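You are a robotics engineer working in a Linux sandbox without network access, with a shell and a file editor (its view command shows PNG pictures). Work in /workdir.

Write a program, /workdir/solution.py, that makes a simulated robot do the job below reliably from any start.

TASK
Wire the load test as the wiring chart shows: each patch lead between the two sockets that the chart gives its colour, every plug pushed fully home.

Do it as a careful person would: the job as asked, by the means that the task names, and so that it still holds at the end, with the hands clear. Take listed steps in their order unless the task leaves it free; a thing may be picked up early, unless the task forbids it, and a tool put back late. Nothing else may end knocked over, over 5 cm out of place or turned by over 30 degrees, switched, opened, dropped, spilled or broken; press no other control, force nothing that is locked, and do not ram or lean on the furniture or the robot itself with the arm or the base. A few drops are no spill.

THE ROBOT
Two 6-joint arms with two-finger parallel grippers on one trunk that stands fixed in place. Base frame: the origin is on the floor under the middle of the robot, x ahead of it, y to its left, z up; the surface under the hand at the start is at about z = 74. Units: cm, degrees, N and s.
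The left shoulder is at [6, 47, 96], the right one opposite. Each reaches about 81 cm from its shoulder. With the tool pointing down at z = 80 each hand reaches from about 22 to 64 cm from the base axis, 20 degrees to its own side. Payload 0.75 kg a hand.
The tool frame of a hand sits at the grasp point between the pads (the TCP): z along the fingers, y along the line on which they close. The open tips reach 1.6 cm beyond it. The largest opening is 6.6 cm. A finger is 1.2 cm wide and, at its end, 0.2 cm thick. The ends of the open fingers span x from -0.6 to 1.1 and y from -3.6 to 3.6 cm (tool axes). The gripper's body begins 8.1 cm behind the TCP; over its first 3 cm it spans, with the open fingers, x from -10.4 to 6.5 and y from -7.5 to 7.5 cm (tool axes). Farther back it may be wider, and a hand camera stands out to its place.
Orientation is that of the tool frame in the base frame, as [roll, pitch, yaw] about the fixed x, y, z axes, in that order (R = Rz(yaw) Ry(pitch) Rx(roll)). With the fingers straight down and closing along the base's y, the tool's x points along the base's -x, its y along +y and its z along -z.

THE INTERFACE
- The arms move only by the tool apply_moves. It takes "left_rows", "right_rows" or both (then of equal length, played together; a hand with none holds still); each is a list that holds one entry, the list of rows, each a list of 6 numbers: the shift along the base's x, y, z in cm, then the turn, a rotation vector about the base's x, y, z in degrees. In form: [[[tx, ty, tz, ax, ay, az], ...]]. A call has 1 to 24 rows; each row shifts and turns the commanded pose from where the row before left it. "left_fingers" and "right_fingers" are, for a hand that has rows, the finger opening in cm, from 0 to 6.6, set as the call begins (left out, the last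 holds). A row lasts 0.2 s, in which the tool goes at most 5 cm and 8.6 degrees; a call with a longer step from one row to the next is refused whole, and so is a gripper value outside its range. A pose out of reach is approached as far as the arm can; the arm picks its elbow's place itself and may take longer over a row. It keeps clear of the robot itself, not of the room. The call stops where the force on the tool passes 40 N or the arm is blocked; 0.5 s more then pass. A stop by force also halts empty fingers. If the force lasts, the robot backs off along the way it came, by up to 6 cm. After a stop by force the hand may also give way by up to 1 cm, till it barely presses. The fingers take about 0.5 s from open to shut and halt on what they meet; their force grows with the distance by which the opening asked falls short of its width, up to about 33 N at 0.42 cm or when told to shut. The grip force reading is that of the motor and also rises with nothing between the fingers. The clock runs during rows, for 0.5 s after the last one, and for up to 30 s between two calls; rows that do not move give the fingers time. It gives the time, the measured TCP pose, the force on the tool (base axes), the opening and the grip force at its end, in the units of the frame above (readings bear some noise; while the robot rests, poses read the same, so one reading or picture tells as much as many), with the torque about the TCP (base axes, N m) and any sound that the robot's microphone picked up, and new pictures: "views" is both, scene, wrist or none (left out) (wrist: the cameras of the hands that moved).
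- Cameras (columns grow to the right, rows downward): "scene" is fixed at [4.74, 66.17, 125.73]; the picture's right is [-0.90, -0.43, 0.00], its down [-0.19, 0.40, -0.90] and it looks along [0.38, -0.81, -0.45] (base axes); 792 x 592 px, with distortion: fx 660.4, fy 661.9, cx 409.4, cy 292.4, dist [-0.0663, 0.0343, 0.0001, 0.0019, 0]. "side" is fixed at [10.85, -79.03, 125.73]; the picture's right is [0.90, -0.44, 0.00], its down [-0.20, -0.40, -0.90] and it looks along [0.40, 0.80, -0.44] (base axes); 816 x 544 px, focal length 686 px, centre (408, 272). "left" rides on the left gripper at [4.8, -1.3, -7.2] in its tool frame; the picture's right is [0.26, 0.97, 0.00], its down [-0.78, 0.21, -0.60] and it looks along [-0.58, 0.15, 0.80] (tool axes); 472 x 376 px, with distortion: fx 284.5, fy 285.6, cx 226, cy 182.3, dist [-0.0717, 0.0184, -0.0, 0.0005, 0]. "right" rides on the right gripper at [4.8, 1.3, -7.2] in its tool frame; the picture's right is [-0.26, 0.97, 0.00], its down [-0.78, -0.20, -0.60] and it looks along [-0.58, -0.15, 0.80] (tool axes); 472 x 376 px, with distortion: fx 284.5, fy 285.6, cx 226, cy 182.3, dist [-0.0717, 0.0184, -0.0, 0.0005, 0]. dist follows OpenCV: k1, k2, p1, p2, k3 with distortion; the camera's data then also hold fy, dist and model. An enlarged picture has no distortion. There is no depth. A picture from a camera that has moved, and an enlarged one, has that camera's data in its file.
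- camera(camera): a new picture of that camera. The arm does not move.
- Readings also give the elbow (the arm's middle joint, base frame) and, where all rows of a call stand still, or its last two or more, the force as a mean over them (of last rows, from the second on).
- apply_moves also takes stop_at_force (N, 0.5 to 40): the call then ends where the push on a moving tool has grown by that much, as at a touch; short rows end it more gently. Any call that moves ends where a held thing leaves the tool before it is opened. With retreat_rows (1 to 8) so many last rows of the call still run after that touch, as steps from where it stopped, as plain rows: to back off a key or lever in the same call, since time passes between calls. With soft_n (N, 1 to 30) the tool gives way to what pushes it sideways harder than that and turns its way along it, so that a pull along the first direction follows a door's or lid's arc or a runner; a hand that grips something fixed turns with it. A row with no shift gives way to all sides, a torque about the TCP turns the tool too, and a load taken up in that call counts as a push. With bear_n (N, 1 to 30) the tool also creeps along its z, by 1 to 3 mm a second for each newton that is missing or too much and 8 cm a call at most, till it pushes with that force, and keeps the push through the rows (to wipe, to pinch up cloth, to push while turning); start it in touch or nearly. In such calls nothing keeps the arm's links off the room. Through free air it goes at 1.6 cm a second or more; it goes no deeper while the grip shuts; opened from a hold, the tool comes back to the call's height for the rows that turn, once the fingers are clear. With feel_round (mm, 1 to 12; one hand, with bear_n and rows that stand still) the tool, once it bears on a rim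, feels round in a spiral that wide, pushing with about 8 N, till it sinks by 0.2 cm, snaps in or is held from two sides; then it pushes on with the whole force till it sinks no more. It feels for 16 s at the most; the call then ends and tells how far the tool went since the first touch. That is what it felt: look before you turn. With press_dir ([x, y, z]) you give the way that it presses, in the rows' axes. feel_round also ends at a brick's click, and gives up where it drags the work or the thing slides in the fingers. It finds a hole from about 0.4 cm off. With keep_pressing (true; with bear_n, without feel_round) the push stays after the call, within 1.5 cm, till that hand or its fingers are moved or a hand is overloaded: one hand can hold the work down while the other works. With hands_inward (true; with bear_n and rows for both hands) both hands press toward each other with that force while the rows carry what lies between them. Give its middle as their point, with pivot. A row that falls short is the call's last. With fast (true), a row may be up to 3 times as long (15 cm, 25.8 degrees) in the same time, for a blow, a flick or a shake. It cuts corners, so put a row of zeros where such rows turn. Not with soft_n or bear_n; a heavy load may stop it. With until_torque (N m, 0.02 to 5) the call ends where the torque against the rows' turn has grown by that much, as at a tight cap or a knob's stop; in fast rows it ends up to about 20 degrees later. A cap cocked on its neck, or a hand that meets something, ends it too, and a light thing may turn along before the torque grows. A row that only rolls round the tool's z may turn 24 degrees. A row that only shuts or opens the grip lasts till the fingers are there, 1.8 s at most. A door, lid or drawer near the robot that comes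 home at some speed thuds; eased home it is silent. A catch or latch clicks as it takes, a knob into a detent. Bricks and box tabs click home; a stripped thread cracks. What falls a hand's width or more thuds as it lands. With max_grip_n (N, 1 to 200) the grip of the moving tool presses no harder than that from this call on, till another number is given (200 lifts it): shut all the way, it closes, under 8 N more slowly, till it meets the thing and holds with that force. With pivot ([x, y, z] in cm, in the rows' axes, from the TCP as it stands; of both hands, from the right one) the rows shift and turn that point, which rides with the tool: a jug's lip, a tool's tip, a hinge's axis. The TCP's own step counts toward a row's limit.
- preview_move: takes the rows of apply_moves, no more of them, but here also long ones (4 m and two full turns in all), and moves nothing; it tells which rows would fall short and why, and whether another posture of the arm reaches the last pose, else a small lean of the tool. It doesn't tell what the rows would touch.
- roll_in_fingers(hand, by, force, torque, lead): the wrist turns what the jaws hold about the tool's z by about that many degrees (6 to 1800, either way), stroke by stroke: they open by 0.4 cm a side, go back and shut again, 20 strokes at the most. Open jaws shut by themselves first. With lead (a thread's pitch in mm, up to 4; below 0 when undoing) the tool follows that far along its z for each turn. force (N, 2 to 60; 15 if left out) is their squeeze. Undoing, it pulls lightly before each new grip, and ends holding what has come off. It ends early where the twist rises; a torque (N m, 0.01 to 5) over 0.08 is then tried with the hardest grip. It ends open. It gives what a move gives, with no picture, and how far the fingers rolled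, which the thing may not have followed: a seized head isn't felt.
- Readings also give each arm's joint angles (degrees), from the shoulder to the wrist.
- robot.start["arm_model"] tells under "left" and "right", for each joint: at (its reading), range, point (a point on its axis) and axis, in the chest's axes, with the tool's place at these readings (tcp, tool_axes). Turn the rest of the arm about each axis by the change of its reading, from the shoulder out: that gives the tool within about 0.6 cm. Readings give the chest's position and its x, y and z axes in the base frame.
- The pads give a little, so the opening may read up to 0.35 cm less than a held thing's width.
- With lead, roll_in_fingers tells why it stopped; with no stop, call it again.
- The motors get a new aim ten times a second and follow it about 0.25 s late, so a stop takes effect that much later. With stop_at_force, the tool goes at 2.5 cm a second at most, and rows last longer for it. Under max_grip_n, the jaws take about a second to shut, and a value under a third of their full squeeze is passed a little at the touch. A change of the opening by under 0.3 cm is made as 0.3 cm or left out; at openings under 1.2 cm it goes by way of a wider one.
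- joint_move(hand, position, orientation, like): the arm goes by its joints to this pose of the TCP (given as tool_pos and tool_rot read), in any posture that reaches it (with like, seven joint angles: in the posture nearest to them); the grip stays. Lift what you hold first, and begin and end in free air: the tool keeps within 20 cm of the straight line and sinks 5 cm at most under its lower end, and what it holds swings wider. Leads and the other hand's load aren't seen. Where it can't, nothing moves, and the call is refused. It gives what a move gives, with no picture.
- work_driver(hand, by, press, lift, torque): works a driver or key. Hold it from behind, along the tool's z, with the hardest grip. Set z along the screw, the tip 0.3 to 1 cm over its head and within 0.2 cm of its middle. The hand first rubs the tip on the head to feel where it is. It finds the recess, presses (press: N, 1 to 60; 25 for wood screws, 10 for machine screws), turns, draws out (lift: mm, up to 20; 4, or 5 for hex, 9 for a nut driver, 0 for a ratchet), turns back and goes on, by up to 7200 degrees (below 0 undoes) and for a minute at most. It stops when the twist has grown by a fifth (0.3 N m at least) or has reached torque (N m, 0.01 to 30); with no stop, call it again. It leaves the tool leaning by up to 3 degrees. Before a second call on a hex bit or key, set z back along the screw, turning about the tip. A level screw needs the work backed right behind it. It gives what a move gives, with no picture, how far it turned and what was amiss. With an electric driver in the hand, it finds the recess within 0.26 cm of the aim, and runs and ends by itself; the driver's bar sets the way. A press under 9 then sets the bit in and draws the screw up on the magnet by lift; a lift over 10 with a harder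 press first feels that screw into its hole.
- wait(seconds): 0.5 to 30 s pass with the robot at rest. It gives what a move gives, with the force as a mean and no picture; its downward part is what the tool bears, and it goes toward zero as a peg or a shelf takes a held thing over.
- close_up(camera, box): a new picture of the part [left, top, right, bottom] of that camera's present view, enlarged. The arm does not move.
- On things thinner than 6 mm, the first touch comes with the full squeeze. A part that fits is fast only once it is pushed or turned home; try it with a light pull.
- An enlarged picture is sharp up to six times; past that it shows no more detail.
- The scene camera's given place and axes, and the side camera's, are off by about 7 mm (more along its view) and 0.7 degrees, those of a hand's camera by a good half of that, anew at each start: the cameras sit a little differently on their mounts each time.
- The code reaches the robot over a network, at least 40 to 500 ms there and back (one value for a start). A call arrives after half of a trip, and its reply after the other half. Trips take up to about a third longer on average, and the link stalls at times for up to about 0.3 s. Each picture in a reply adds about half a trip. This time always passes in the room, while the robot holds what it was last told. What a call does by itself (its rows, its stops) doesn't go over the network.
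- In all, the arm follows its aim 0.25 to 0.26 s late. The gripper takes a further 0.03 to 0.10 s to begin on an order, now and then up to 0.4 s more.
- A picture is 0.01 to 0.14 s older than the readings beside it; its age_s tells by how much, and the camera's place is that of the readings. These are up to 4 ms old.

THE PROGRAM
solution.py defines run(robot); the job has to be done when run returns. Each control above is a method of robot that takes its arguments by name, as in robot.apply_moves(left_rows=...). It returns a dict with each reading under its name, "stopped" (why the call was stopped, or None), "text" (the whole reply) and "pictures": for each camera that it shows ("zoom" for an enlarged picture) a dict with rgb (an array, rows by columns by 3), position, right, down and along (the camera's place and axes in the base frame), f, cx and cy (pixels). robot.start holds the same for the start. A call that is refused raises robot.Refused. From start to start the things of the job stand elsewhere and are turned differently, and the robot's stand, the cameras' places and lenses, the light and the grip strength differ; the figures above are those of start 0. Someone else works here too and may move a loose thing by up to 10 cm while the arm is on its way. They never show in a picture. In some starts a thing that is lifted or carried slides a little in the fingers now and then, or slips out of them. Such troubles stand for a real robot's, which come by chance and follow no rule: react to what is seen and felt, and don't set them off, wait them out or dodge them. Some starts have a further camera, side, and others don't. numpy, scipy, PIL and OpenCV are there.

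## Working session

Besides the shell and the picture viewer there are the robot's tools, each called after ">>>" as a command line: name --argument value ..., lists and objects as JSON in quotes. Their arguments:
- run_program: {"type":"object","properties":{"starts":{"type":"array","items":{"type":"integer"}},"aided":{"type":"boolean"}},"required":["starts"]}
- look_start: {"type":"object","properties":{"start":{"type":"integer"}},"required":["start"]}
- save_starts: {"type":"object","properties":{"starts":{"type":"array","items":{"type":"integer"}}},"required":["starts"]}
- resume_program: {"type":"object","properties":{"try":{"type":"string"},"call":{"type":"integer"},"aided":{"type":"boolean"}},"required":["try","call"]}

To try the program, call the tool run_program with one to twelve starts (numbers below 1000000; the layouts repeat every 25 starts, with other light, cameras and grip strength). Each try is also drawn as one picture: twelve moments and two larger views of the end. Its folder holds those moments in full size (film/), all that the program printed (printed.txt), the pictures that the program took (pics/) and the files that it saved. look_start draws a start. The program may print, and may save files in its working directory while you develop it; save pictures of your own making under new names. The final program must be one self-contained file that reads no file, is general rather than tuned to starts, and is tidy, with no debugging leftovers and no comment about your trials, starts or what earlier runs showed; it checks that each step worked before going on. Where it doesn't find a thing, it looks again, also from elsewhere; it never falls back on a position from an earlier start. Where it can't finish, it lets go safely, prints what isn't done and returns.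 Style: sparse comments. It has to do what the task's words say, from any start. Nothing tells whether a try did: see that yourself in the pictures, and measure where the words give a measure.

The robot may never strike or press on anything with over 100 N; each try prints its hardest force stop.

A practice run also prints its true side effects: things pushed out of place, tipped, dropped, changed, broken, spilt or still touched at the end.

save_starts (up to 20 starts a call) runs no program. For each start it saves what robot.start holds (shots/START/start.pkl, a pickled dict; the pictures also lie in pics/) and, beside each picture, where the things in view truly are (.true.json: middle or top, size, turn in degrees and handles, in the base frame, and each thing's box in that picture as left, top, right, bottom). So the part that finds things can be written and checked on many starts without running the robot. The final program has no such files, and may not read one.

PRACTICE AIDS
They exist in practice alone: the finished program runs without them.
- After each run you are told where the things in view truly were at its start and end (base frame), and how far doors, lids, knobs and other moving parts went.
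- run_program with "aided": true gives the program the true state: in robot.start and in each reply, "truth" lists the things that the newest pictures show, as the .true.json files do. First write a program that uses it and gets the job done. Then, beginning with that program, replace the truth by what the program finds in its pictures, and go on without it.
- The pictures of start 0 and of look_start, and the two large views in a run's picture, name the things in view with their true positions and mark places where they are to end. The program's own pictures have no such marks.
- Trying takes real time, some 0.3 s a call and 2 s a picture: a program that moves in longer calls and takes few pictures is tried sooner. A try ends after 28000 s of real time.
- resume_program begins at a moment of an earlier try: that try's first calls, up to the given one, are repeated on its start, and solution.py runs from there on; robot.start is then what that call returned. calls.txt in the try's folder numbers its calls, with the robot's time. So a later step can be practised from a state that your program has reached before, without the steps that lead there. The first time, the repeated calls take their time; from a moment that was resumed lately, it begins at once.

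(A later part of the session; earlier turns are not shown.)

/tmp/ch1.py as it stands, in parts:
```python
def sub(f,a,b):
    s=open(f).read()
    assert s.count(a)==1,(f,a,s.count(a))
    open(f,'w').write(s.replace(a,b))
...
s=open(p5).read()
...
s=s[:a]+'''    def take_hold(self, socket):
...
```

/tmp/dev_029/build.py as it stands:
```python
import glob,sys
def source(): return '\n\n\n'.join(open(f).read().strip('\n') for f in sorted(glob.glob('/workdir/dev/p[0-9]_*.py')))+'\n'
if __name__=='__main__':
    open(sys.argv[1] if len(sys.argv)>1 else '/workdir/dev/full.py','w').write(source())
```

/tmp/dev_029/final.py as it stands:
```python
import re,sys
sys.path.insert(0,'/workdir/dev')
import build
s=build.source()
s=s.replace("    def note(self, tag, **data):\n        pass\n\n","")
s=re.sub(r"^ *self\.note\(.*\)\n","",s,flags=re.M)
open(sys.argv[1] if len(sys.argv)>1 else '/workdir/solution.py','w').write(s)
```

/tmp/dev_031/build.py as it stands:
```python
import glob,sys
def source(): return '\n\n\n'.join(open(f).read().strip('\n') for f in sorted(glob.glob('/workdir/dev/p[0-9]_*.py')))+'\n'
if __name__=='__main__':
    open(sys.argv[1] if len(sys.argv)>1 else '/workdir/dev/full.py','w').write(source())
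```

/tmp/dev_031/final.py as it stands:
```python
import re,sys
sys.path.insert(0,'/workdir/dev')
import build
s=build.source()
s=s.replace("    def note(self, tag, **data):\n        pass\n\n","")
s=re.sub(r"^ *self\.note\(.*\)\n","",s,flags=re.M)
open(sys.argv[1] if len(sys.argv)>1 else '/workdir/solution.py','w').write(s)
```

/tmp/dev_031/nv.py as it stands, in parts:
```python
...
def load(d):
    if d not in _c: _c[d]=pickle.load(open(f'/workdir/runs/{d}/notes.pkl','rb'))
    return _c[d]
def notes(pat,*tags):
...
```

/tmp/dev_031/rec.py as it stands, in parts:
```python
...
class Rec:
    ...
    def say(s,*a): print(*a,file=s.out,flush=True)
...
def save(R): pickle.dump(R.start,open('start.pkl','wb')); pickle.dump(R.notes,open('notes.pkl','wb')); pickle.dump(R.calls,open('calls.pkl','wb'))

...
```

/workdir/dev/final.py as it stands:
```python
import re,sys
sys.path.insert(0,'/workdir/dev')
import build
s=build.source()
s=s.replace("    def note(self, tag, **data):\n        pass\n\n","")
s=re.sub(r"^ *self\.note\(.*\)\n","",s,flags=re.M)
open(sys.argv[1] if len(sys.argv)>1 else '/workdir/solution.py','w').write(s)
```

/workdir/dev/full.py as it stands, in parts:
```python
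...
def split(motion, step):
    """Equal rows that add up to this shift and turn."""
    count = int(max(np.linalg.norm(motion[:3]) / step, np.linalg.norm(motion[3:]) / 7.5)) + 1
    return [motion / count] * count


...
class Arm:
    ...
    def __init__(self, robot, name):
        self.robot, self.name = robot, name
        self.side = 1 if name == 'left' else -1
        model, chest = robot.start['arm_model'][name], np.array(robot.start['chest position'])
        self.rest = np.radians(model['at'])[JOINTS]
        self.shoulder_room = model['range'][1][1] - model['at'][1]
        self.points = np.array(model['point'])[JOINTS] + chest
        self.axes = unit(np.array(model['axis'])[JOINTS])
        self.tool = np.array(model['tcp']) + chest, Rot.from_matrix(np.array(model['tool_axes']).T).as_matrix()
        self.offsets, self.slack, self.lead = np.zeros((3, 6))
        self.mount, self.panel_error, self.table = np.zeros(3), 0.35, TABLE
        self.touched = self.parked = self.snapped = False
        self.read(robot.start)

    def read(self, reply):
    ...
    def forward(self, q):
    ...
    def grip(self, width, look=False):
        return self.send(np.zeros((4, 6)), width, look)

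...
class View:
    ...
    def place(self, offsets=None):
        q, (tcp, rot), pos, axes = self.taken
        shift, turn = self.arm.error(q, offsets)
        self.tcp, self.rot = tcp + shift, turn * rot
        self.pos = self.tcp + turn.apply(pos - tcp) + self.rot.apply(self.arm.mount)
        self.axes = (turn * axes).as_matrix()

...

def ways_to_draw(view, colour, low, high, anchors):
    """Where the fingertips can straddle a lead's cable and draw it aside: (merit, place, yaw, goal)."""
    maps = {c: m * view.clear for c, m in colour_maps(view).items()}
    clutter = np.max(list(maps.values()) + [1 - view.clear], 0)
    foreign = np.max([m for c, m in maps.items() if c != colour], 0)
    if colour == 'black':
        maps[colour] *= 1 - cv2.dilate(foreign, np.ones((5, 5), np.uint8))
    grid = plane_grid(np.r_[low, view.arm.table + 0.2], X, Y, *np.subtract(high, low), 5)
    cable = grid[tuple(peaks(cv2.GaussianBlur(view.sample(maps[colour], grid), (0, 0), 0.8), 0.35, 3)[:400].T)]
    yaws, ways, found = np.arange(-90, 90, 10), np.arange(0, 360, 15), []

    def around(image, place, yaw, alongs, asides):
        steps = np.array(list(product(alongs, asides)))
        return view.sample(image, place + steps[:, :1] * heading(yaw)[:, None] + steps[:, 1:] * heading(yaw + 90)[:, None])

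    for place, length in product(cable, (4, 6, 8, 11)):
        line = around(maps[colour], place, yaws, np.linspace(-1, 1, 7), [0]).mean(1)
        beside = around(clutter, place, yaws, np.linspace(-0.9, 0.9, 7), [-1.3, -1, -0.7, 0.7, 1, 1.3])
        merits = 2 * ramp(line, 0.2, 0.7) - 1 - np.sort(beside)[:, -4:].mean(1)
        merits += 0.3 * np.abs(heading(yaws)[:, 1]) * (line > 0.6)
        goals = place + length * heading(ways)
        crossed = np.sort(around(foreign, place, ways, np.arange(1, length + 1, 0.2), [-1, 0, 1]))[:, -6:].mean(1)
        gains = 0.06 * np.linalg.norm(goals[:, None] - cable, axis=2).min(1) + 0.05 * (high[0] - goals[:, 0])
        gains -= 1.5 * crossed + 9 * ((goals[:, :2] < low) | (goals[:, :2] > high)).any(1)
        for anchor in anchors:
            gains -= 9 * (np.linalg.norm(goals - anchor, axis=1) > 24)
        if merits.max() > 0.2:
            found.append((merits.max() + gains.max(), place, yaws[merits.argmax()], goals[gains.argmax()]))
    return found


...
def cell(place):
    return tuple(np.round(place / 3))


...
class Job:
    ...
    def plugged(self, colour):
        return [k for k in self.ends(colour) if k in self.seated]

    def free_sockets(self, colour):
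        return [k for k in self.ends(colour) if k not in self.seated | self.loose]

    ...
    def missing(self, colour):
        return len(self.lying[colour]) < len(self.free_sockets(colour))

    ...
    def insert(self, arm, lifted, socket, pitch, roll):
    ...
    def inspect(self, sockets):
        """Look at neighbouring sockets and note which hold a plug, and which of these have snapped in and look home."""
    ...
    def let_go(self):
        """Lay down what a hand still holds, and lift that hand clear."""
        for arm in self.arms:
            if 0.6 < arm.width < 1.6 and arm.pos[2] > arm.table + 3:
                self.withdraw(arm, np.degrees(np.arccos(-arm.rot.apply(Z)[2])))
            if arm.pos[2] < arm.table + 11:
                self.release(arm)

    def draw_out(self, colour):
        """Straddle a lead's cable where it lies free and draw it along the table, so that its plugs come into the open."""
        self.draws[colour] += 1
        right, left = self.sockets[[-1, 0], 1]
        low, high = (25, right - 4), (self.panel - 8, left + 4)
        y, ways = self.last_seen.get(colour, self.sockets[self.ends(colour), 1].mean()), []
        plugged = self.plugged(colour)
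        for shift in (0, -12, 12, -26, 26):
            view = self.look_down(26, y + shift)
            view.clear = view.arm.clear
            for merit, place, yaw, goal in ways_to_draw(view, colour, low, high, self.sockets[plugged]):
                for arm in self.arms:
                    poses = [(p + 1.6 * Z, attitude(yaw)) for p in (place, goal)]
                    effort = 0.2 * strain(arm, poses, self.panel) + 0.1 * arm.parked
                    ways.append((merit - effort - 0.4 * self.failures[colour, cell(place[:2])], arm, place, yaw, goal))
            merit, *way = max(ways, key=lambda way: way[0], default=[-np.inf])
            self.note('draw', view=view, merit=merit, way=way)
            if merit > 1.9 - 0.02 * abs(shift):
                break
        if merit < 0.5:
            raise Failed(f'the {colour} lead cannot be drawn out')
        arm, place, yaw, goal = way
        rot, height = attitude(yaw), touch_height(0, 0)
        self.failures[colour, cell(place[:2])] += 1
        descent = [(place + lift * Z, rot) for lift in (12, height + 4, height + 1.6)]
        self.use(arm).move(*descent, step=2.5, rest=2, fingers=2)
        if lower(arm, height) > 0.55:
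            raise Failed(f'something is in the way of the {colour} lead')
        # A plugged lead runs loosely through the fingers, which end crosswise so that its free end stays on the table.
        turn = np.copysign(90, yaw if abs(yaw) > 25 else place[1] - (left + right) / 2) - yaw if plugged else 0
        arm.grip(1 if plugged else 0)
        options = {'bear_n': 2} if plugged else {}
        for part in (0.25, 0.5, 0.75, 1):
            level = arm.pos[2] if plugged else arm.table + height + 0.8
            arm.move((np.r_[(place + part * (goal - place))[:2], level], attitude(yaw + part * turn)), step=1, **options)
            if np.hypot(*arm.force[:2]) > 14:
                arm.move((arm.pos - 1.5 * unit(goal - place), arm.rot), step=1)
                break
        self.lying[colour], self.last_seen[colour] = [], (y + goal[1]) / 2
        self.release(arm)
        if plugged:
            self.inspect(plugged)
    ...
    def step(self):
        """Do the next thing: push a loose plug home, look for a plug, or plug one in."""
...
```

View /workdir/v/a.png

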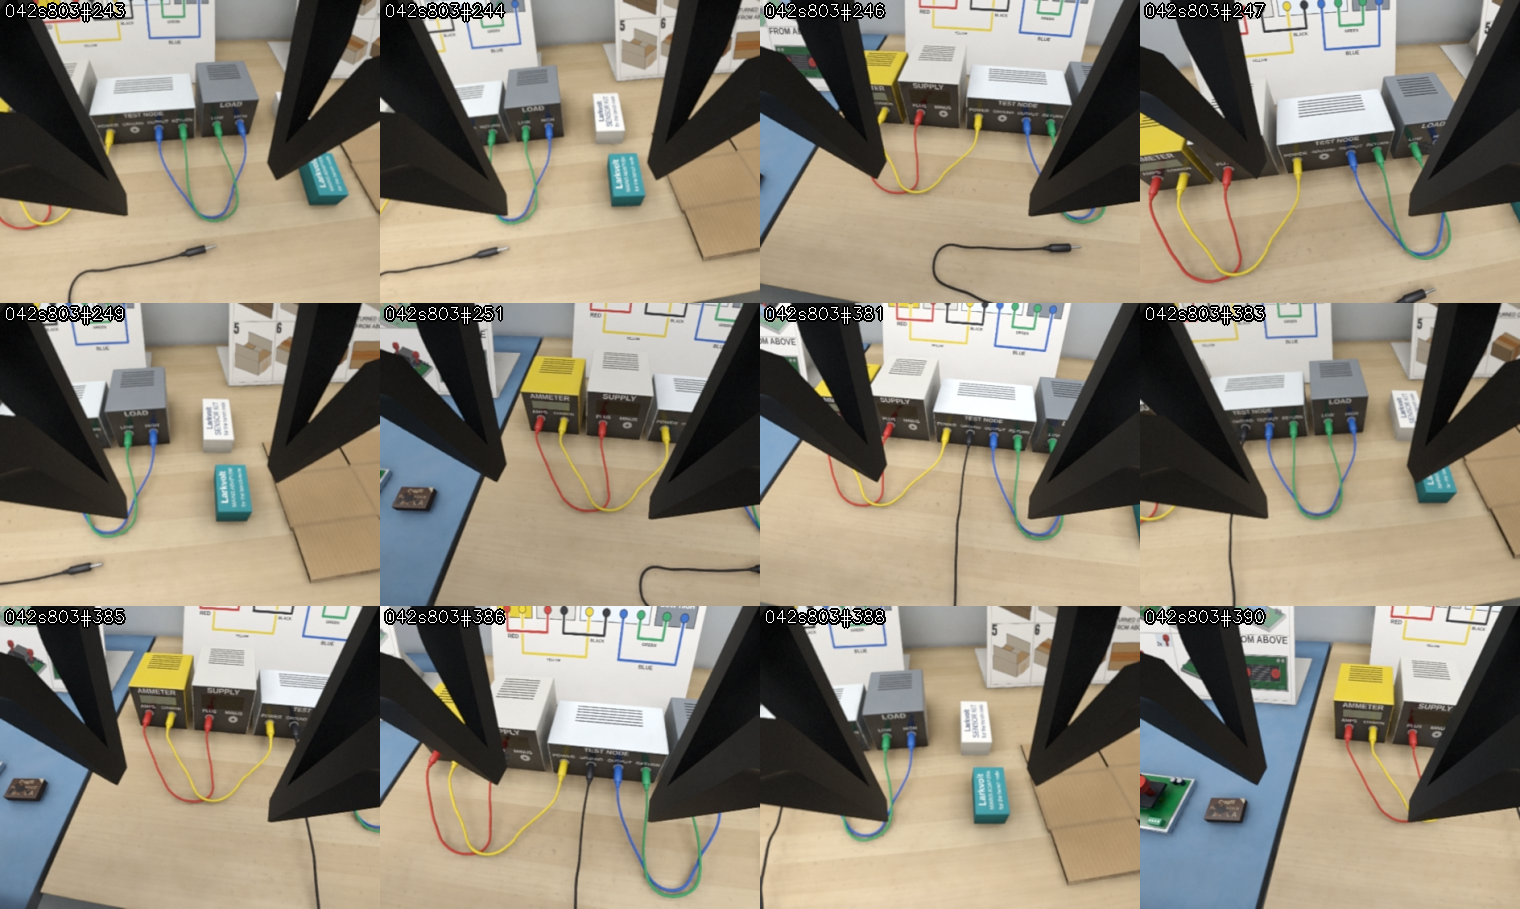

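```bash
cd /workdir; cat > /tmp/ch11.py <<'EOF'
exec(open('/tmp/ch1.py').read().split("sub(p3,")[0])
sub(p4,'''def ways_to_draw(view, colour, low, high, anchors):
    """Where the fingertips can straddle a lead's cable and draw it aside: (merit, place, yaw, goal)."""''',
'''def ways_to_draw(view, colour, low, high, anchors, lost):
    """Where the fingertips can straddle a lead's cable and draw it aside: (merit, place, yaw, goal, fetch).

    A plugged lead whose lost end runs out of sight toward the robot is fetched forward.
    """''')
sub(p4,'''np.arange(0, 360, 15), []

''','''np.arange(0, 360, 15), []
    fetch = lost and len(anchors) > 0 and (cable[:, 0] < low[0] + 2).any()

''')
sub(p4,'''axis=2).min(1) + 0.05 * (high[0] - goals[:, 0])
''','''axis=2).min(1)
        gains += 0.1 * (goals[:, 0] - 2 * place[0] + low[0]) if fetch else 0.05 * (high[0] - goals[:, 0])
''')
sub(p4,'''goals[gains.argmax()]))''','''goals[gains.argmax()], fetch))''')
sub(p5,'''        plugged = self.plugged(colour)
        for shift in''','''        plugged, lost = self.plugged(colour), self.missing(colour)
        for shift in''')
sub(p5,'''for merit, place, yaw, goal in ways_to_draw(view, colour, low, high, self.sockets[plugged]):''',
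'''for merit, place, yaw, goal, fetch in ways_to_draw(view, colour, low, high, self.sockets[plugged], lost):''')
sub(p5,'''                    ways.append((merit - effort - 0.4 * self.failures[colour, cell(place[:2])], arm, place, yaw, goal))''',
'''                    effort += 0.4 * self.failures[colour, cell(place[:2])]
                    ways.append((merit - effort, arm, place, yaw, goal, fetch))''')
sub(p5,'''        arm, place, yaw, goal = way
''','''        arm, place, yaw, goal, fetch = way
''')
sub(p5,'''        turn = np.copysign(90, yaw if abs(yaw) > 25 else place[1] - (left + right) / 2) - yaw if plugged else 0
        arm.grip(1 if plugged else 0)
        options = {'bear_n': 2} if plugged else {}
        for part in (0.25, 0.5, 0.75, 1):
            level = arm.pos[2] if plugged else arm.table + height + 0.8''',
'''        running = plugged and not fetch
        turn = np.copysign(90, yaw if abs(yaw) > 25 else place[1] - (left + right) / 2) - yaw if running else 0
        arm.grip(1 if running else 0)
        options = {'bear_n': 2} if running else {}
        for part in (0.25, 0.5, 0.75, 1):
            level = arm.pos[2] if running else arm.table + height + 0.8''')
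EOF
python3 /tmp/ch11.py; python3 dev/build.py
cat > dev/wrap_resume.py <<'EOF'
import sys,traceback,pickle; sys.path.insert(0,'/workdir/dev')
from full import *
import rec
class Dev(Job):
    note=rec.note
def run(robot):
    now=robot.start; R=rec.Rec(robot); R.start=pickle.load(open('/workdir/runs/042_start803/start.pkl','rb'))
    j=Dev(R); N=pickle.load(open('/workdir/runs/042_start803/notes.pkl','rb'))
    S=[n for n in N if n['tag']=='state' and n['n']<=380][-1]['job']
    for k,v in S.items():
        if k!='arms': setattr(j,k,v)
    for a,b in zip(S['arms'],j.arms):
        for k in('offsets','mount','table','touched','wood','panel_error'): setattr(b,k,getattr(a,k))
        b.clear=np.float32(a.clear); b.read(now); b.reply=dict(now,pictures={}); b.parked=abs(b.pos[1])>38 and b.pos[2]>100
    askew=abs(now['time']-701.7)<1.5; print(now['time'],askew)
    try:
        if askew:
            j.seated=set(range(10))-{7,8}; j.heard=set(j.seated); j.failures.clear(); j.inspect([4,5])
        for _ in range(5 if askew else 7):
            j.note('state',job=j)
            if not j.free_sockets('black') and not j.loose: break
            try: j.step()
            except Failed as e: print('F',e); j.let_go()
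    except Exception as e: R.say(traceback.format_exc()); print(repr(e))
    finally: print(sorted(j.seated),sorted(j.loose),R.n); rec.save(R)
EOF
cp dev/wrap_resume.py solution.py; sed -n 379,381p runs/042_start803/calls.txt
cat > /tmp/ev_f.py <<'EOF'
import sys; sys.path.insert(0,'/workdir/dev')
from nv import *
for n in notes('042_start803','draw'):
    if n['n']<380 or n['n']>600: continue
    v=n['view']; v.clear=np.float32(v.arm.clear); s=n['sockets']
    W=ways_to_draw(v,'black',(25,s[-1,1]-4),(s[:,0].mean()-8,s[0,1]+4),s[[5]],True); print(n['n'],max(W,key=lambda w:w[0]))
EOF
python3 /tmp/ev_f.py
```

```text
379 848.6 s apply_moves
380 850.4 s apply_moves
381 852.6 s apply_moves
391 (np.float64(2.3552134404522294), array([25.4 ,  2.94, 74.59]), np.int64(10), array([34.93, -2.56, 74.59]), np.True_)
412 (np.float64(2.3333169413768915), array([25.6 , 15.74, 74.53]), np.int64(-30), array([36.23, 12.89, 74.53]), np.True_)
434 (np.float64(2.380887259020344), array([25.4 ,  1.94, 74.51]), np.int64(20), array([34.93, -3.56, 74.51]), np.True_)
468 (np.float64(2.5517684684071265), array([25.6 , 14.14, 74.48]), np.int64(-30), array([35.13, 19.64, 74.48]), np.True_)
546 (np.float64(2.286751006293806), array([25.6 ,  4.14, 74.48]), np.int64(10), array([35.13,  9.64, 74.48]), np.True_)
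566 (np.float64(2.2385576614866536), array([26.2 , 15.54, 74.52]), np.int64(-20), array([36.83, 12.69, 74.52]), np.True_)
589 (np.float64(2.3212285042787046), array([25.8 ,  3.14, 74.52]), np.int64(20), array([35.33,  8.64, 74.52]), np.True_)
```

>>> resume_program --try "042_start803" --call 380

```text
start 803: the program ran to its end; ended at 1085 s after 102 calls; force stops 0; side effects: none; picture: runs/043_start803/film.png
truly, at the start (base frame, cm): yellow patch lead middle [28.9, 30.0, 74.3]; yellow patch plug middle [39.4, 33.6, 74.6], turned -84.0 degrees; yellow patch plug middle [40.0, 28.9, 74.6], turned -84.0 degrees; red patch lead middle [28.5, 19.2, 74.3]; red patch plug middle [39.4, 21.6, 74.6], turned -90.0 degrees; red patch plug middle [39.4, 16.8, 74.6], turned -90.0 degrees; green patch lead middle [38.4, 4.1, 74.4]; green patch plug middle [46.3, 11.8, 74.6], turned -58.0 degrees; green patch plug middle [48.9, 7.8, 74.6], turned -58.0 degrees; black patch lead middle [27.1, 5.0, 74.3]; black patch plug middle [38.0, 2.2, 74.6], turned -117.0 degrees; black patch plug middle [35.8, -2.1, 74.6], turned -117.0 degrees; blue patch lead middle [33.5, -19.7, 74.3]; blue patch plug middle [42.7, -13.3, 74.6], turned -68.0 degrees; blue patch plug middle [44.5, -17.7, 74.6], turned -68.0 degrees; mains adapter box middle [39.1, -27.5, 76.0], turned -6.0 degrees
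truly, at the end (base frame, cm): yellow patch lead middle [41.3, 17.6, 76.6]; yellow patch plug middle [50.9, 26.8, 78.0], turned -90.0 degrees; yellow patch plug middle [50.9, 8.6, 78.0], turned -90.0 degrees; red patch lead middle [40.9, 23.2, 76.3]; red patch plug middle [50.9, 31.2, 78.0], turned -90.0 degrees; red patch plug middle [50.9, 19.7, 78.0], turned -90.0 degrees; green patch lead middle [40.4, -8.1, 76.2]; green patch plug middle [50.9, -4.6, 78.0], turned -90.0 degrees; green patch plug middle [50.9, -11.0, 78.0], turned -90.0 degrees; black patch lead middle [47.3, 13.9, 78.2]; black patch plug middle [50.9, 4.2, 78.0], turned -90.0 degrees; black patch plug middle [50.7, 15.3, 78.0], turned -90.0 degrees; blue patch lead middle [40.8, -7.8, 76.1]; blue patch plug middle [50.9, -0.2, 78.0], turned -90.0 degrees; blue patch plug middle [50.9, -15.4, 78.0], turned -90.0 degrees; shipping carton left bottom flap middle [29.1, -43.5, 74.8], turned to 0.0 degrees (shut 90.0, open 0.0)
truly, parts that move: shipping carton left bottom flap turns from 90 (shut) to 0 (open) degrees: 0 at the start, 0 to 0 on the way, 0 at the end
850.4 False
Trying again: no black plug is within reach
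Trying again: no black plug is within reach
[0, 1, 2, 4, 5, 6, 7, 8, 9] [3] 102
```

```bash
cd /workdir; cp /tmp/solution_041.py solution.py; grep -v "^   " runs/043_start803/log.txt | cut -c1-170; python3 dev/nv.py 043_start803 draw,examine,inspect,aim 4 380
```

```text
0 STATE [0, 1, 2, 4, 5, 6, 7, 8, 9] []
1 SEARCH  
3 SEARCH  
5 SEARCH  
6 SEARCH  
8 SEARCH  
10 SEARCH  
10 TROUBLE text=no black plug is within reach
11 DRAW  merit=2.35 left [31.    3.54 74.59] 10 [31.   14.54 74.59] False
24 INSPECT  socket=5 gap=-0.03 clear=0.71 ring=0.34
24 STATE [0, 1, 2, 4, 5, 6, 7, 8, 9] []
25 SEARCH  
26 SEARCH  
27 SEARCH  
28 SEARCH  
30 SEARCH  
32 SEARCH  
32 TROUBLE text=no black plug is within reach
33 DRAW  merit=2.20 left [25.4  15.74 74.53] -10 [36.03 12.89 74.53] True
44 INSPECT  socket=5 gap=-0.06 clear=0.70 ring=0.34
44 STATE [0, 1, 2, 4, 5, 6, 7, 8, 9] []
45 SEARCH  bla[[1.0, 26.2, 14.8, -159.0]]
45 STATE [0, 1, 2, 4, 5, 6, 7, 8, 9] []
45 WIRE colour=black plug=[   0.96   26.21   14.83 -159.  ] socket=3 left grip=[0, 0, 180] roll=None
46 EXAMINE  colour=black plug=[   0.96   26.21   14.83 -159.  ] found=[array([   0.95,   26.04,   14.91, -159.  ])]
46 WAY cost=0.05 along=0.00 left=1.30 right=1.30 spanned=False
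47 HOVER  colour=black plug=[   0.95   26.04   14.95 -159.4 ] miss=-0.12
50 GRIP left colour=black gap=0.00 press=0.30
55 STATE [0, 1, 2, 4, 5, 6, 7, 8, 9] []
56 SEARCH  bla[[0.8, 39.4, 14.4, -125.6]]
56 STATE [0, 1, 2, 4, 5, 6, 7, 8, 9] []
56 WIRE colour=black plug=[   0.75   39.36   14.36 -125.6 ] socket=3 left grip=[25, 0, 24] roll=0
57 EXAMINE  colour=black plug=[   0.75   39.36   14.36 -125.6 ] found=[array([   0.8 ,   39.31,   14.38, -128.6 ])]
57 WAY cost=1.37 along=-1.50 left=1.30 right=0.95 spanned=True
58 HOVER  colour=black plug=[   0.8    38.83   13.85 -127.4 ] miss=-0.23
59 HOVER  colour=black plug=[   0.8    38.83   13.85 -127.4 ] miss=0.15
60 HOVER  colour=black plug=[   0.8    38.83   13.81 -125.8 ] miss=-0.27
63 SLID  colour=black plug=[   0.8    38.83   13.81 -125.8 ] slide=1.33
65 GRIP left colour=black gap=0.00 press=0.36
68 AIM  socket=3 pitch=25 miss=[2.82 0.31 0.15] axis=[ 0.16 -9.03] seen=0.77 size=1.03 share=0.87 ahead=0.53
70 AIM  socket=3 pitch=25 miss=[ 1.04  0.08 -0.03] axis=[0.09 0.5 ] seen=0.79 size=1.03 share=0.74 ahead=0.58
72 FED left left=[ 0.29  0.01 -0.04] miss=[0.88 0.12 0.13]
82 PUSHED load=24 heard=False
85 STATE [0, 1, 2, 4, 5, 6, 7, 8, 9] [3]
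87 INSPECT  socket=3 gap=0.31 clear=0.73 ring=0.31
97 PUSHED load=24 heard=False
102 INSPECT  socket=3 gap=0.31 clear=0.73 ring=0.38
```

View /workdir/v/a.png

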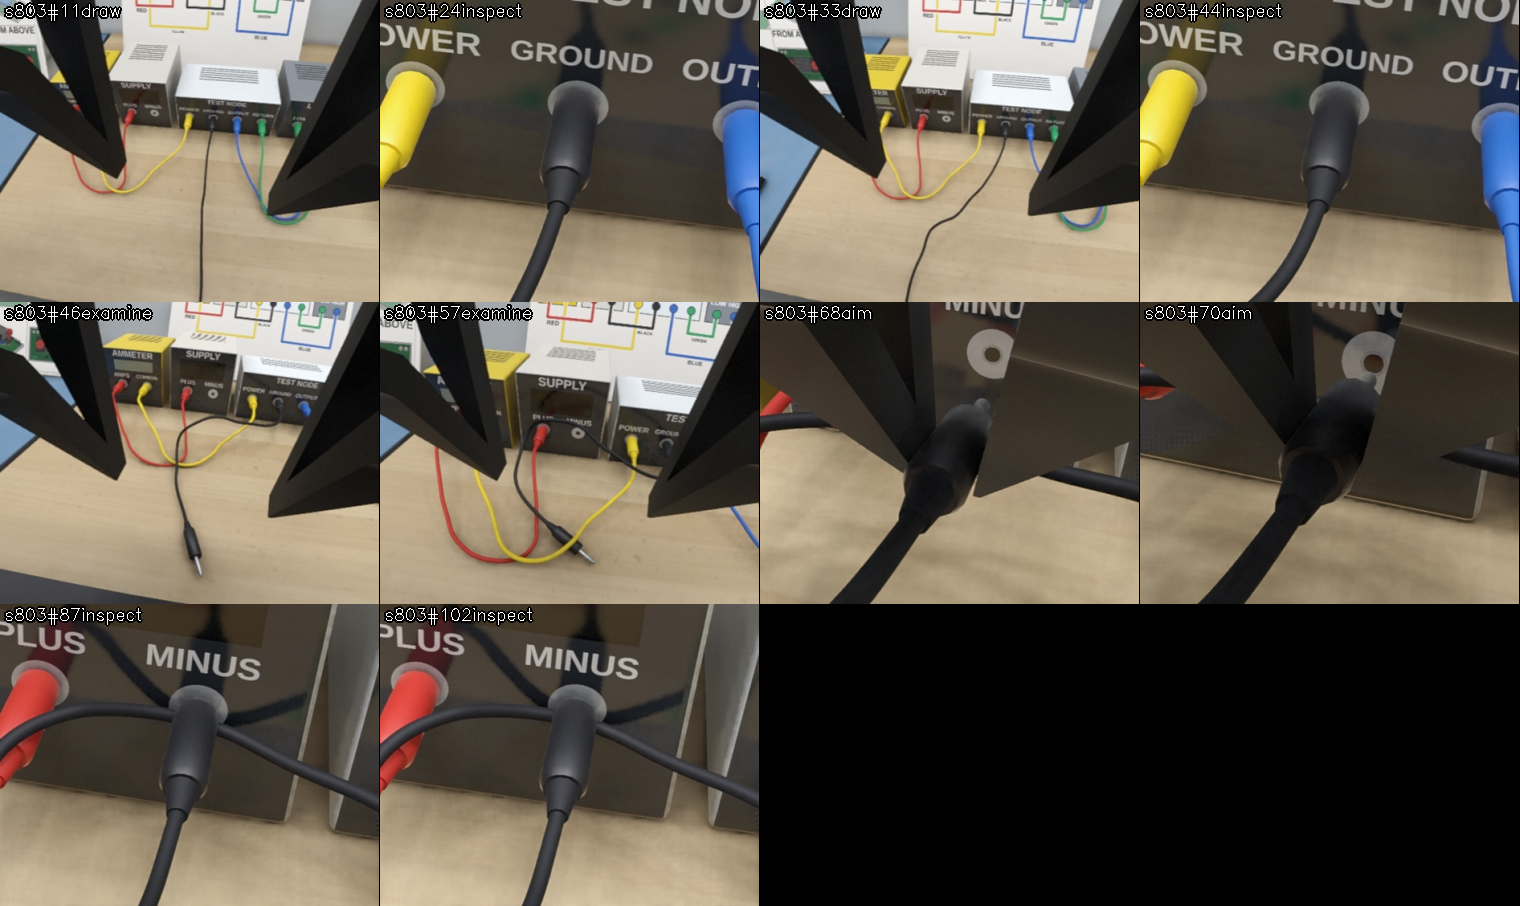

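```bash
cd /workdir; python3 - <<'EOF'
exec(open('/tmp/ch1.py').read().split("sub(p3,")[0])
real=sub; edits=[]
sub=lambda f,a,b: edits.append((f,a,b))
exec(open('/tmp/ch11.py').read().split('\n',1)[1])
for f,a,b in edits[::-1]: real(f,b,a)
EOF
python3 dev/build.py; python3 dev/final.py; cp solution.py /tmp/solution_044.py; python3 -m py_compile solution.py && echo compiled; grep -c "fetch\|note(\|open(\|truth" solution.py; diff /tmp/solution_041.py solution.py
```

```text
compiled
0
624,626c624,626
< def find_seated(view, socket):
<     """The hole, how far a plug in it stands out from home, and how clearly a plug is there."""
<     hole, image = find_hole(view, socket, 0.7)[0], tones(view, 1.5)
---
> def find_seated(view, hole):
>     """How far a plug in this hole stands out from home, and how clearly a plug is there."""
>     image = tones(view, 1.5)
638c638
<     return hole, best[0], value
---
>     return best[0], value
1138c1138,1139
<             hole, gap, clear = find_seated(view, self.sockets[socket] + arm.panel_error * X)
---
>             hole, _, ring = find_hole(view, self.sockets[socket] + arm.panel_error * X, 0.7)
>             gap, clear = find_seated(view, hole)
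1140a1142,1143
>             covered, plug_seen = ring < 0.72, clear > 0.58
>             leeway = min((0.06 + 0.15 * self.pulls[socket]) * self.failures[socket], 0.35)
1142,1144c1145,1148
<             if clear > 0.45:
<                 home = socket in self.heard and gap < min((0.06 + 0.15 * self.pulls[socket]) * self.failures[socket], 0.35)
<                 (self.seated if home else self.loose).add(socket)
---
>             if covered and plug_seen and socket in self.heard and gap < leeway:
>                 self.seated.add(socket)
>             elif covered or plug_seen:
>                 self.loose.add(socket)
1180c1184,1185
<         if arm.holds() and not arm.snapped and socket in self.loose and self.failures[socket] >= 3:
---
>         hopeless = not arm.snapped and socket in self.loose and self.failures[socket] >= 3
>         if hopeless and arm.holds():
1184c1189,1192
<         if not arm.snapped:
---
>         if hopeless:
>             self.failures[socket] = 0
>             self.forget(socket)
>         elif not arm.snapped:
1279c1287
<         """Draw a troublesome lead into the open; if that does not help, unplug it and begin afresh."""
---
>         """Draw a troublesome lead into the open; if that does not help, check the sockets, unplug it and begin afresh."""
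1284,1286c1292,1294
<             if plugged:
<                 self.unplug(plugged[0], *self.take_hold(plugged[0]))
<             else:
---
>             for socket in self.free_sockets(colour):
>                 self.inspect([socket])
>             if not plugged:
1287a1296,1297
>             elif self.free_sockets(colour):
>                 self.unplug(plugged[0], *self.take_hold(plugged[0]))
```

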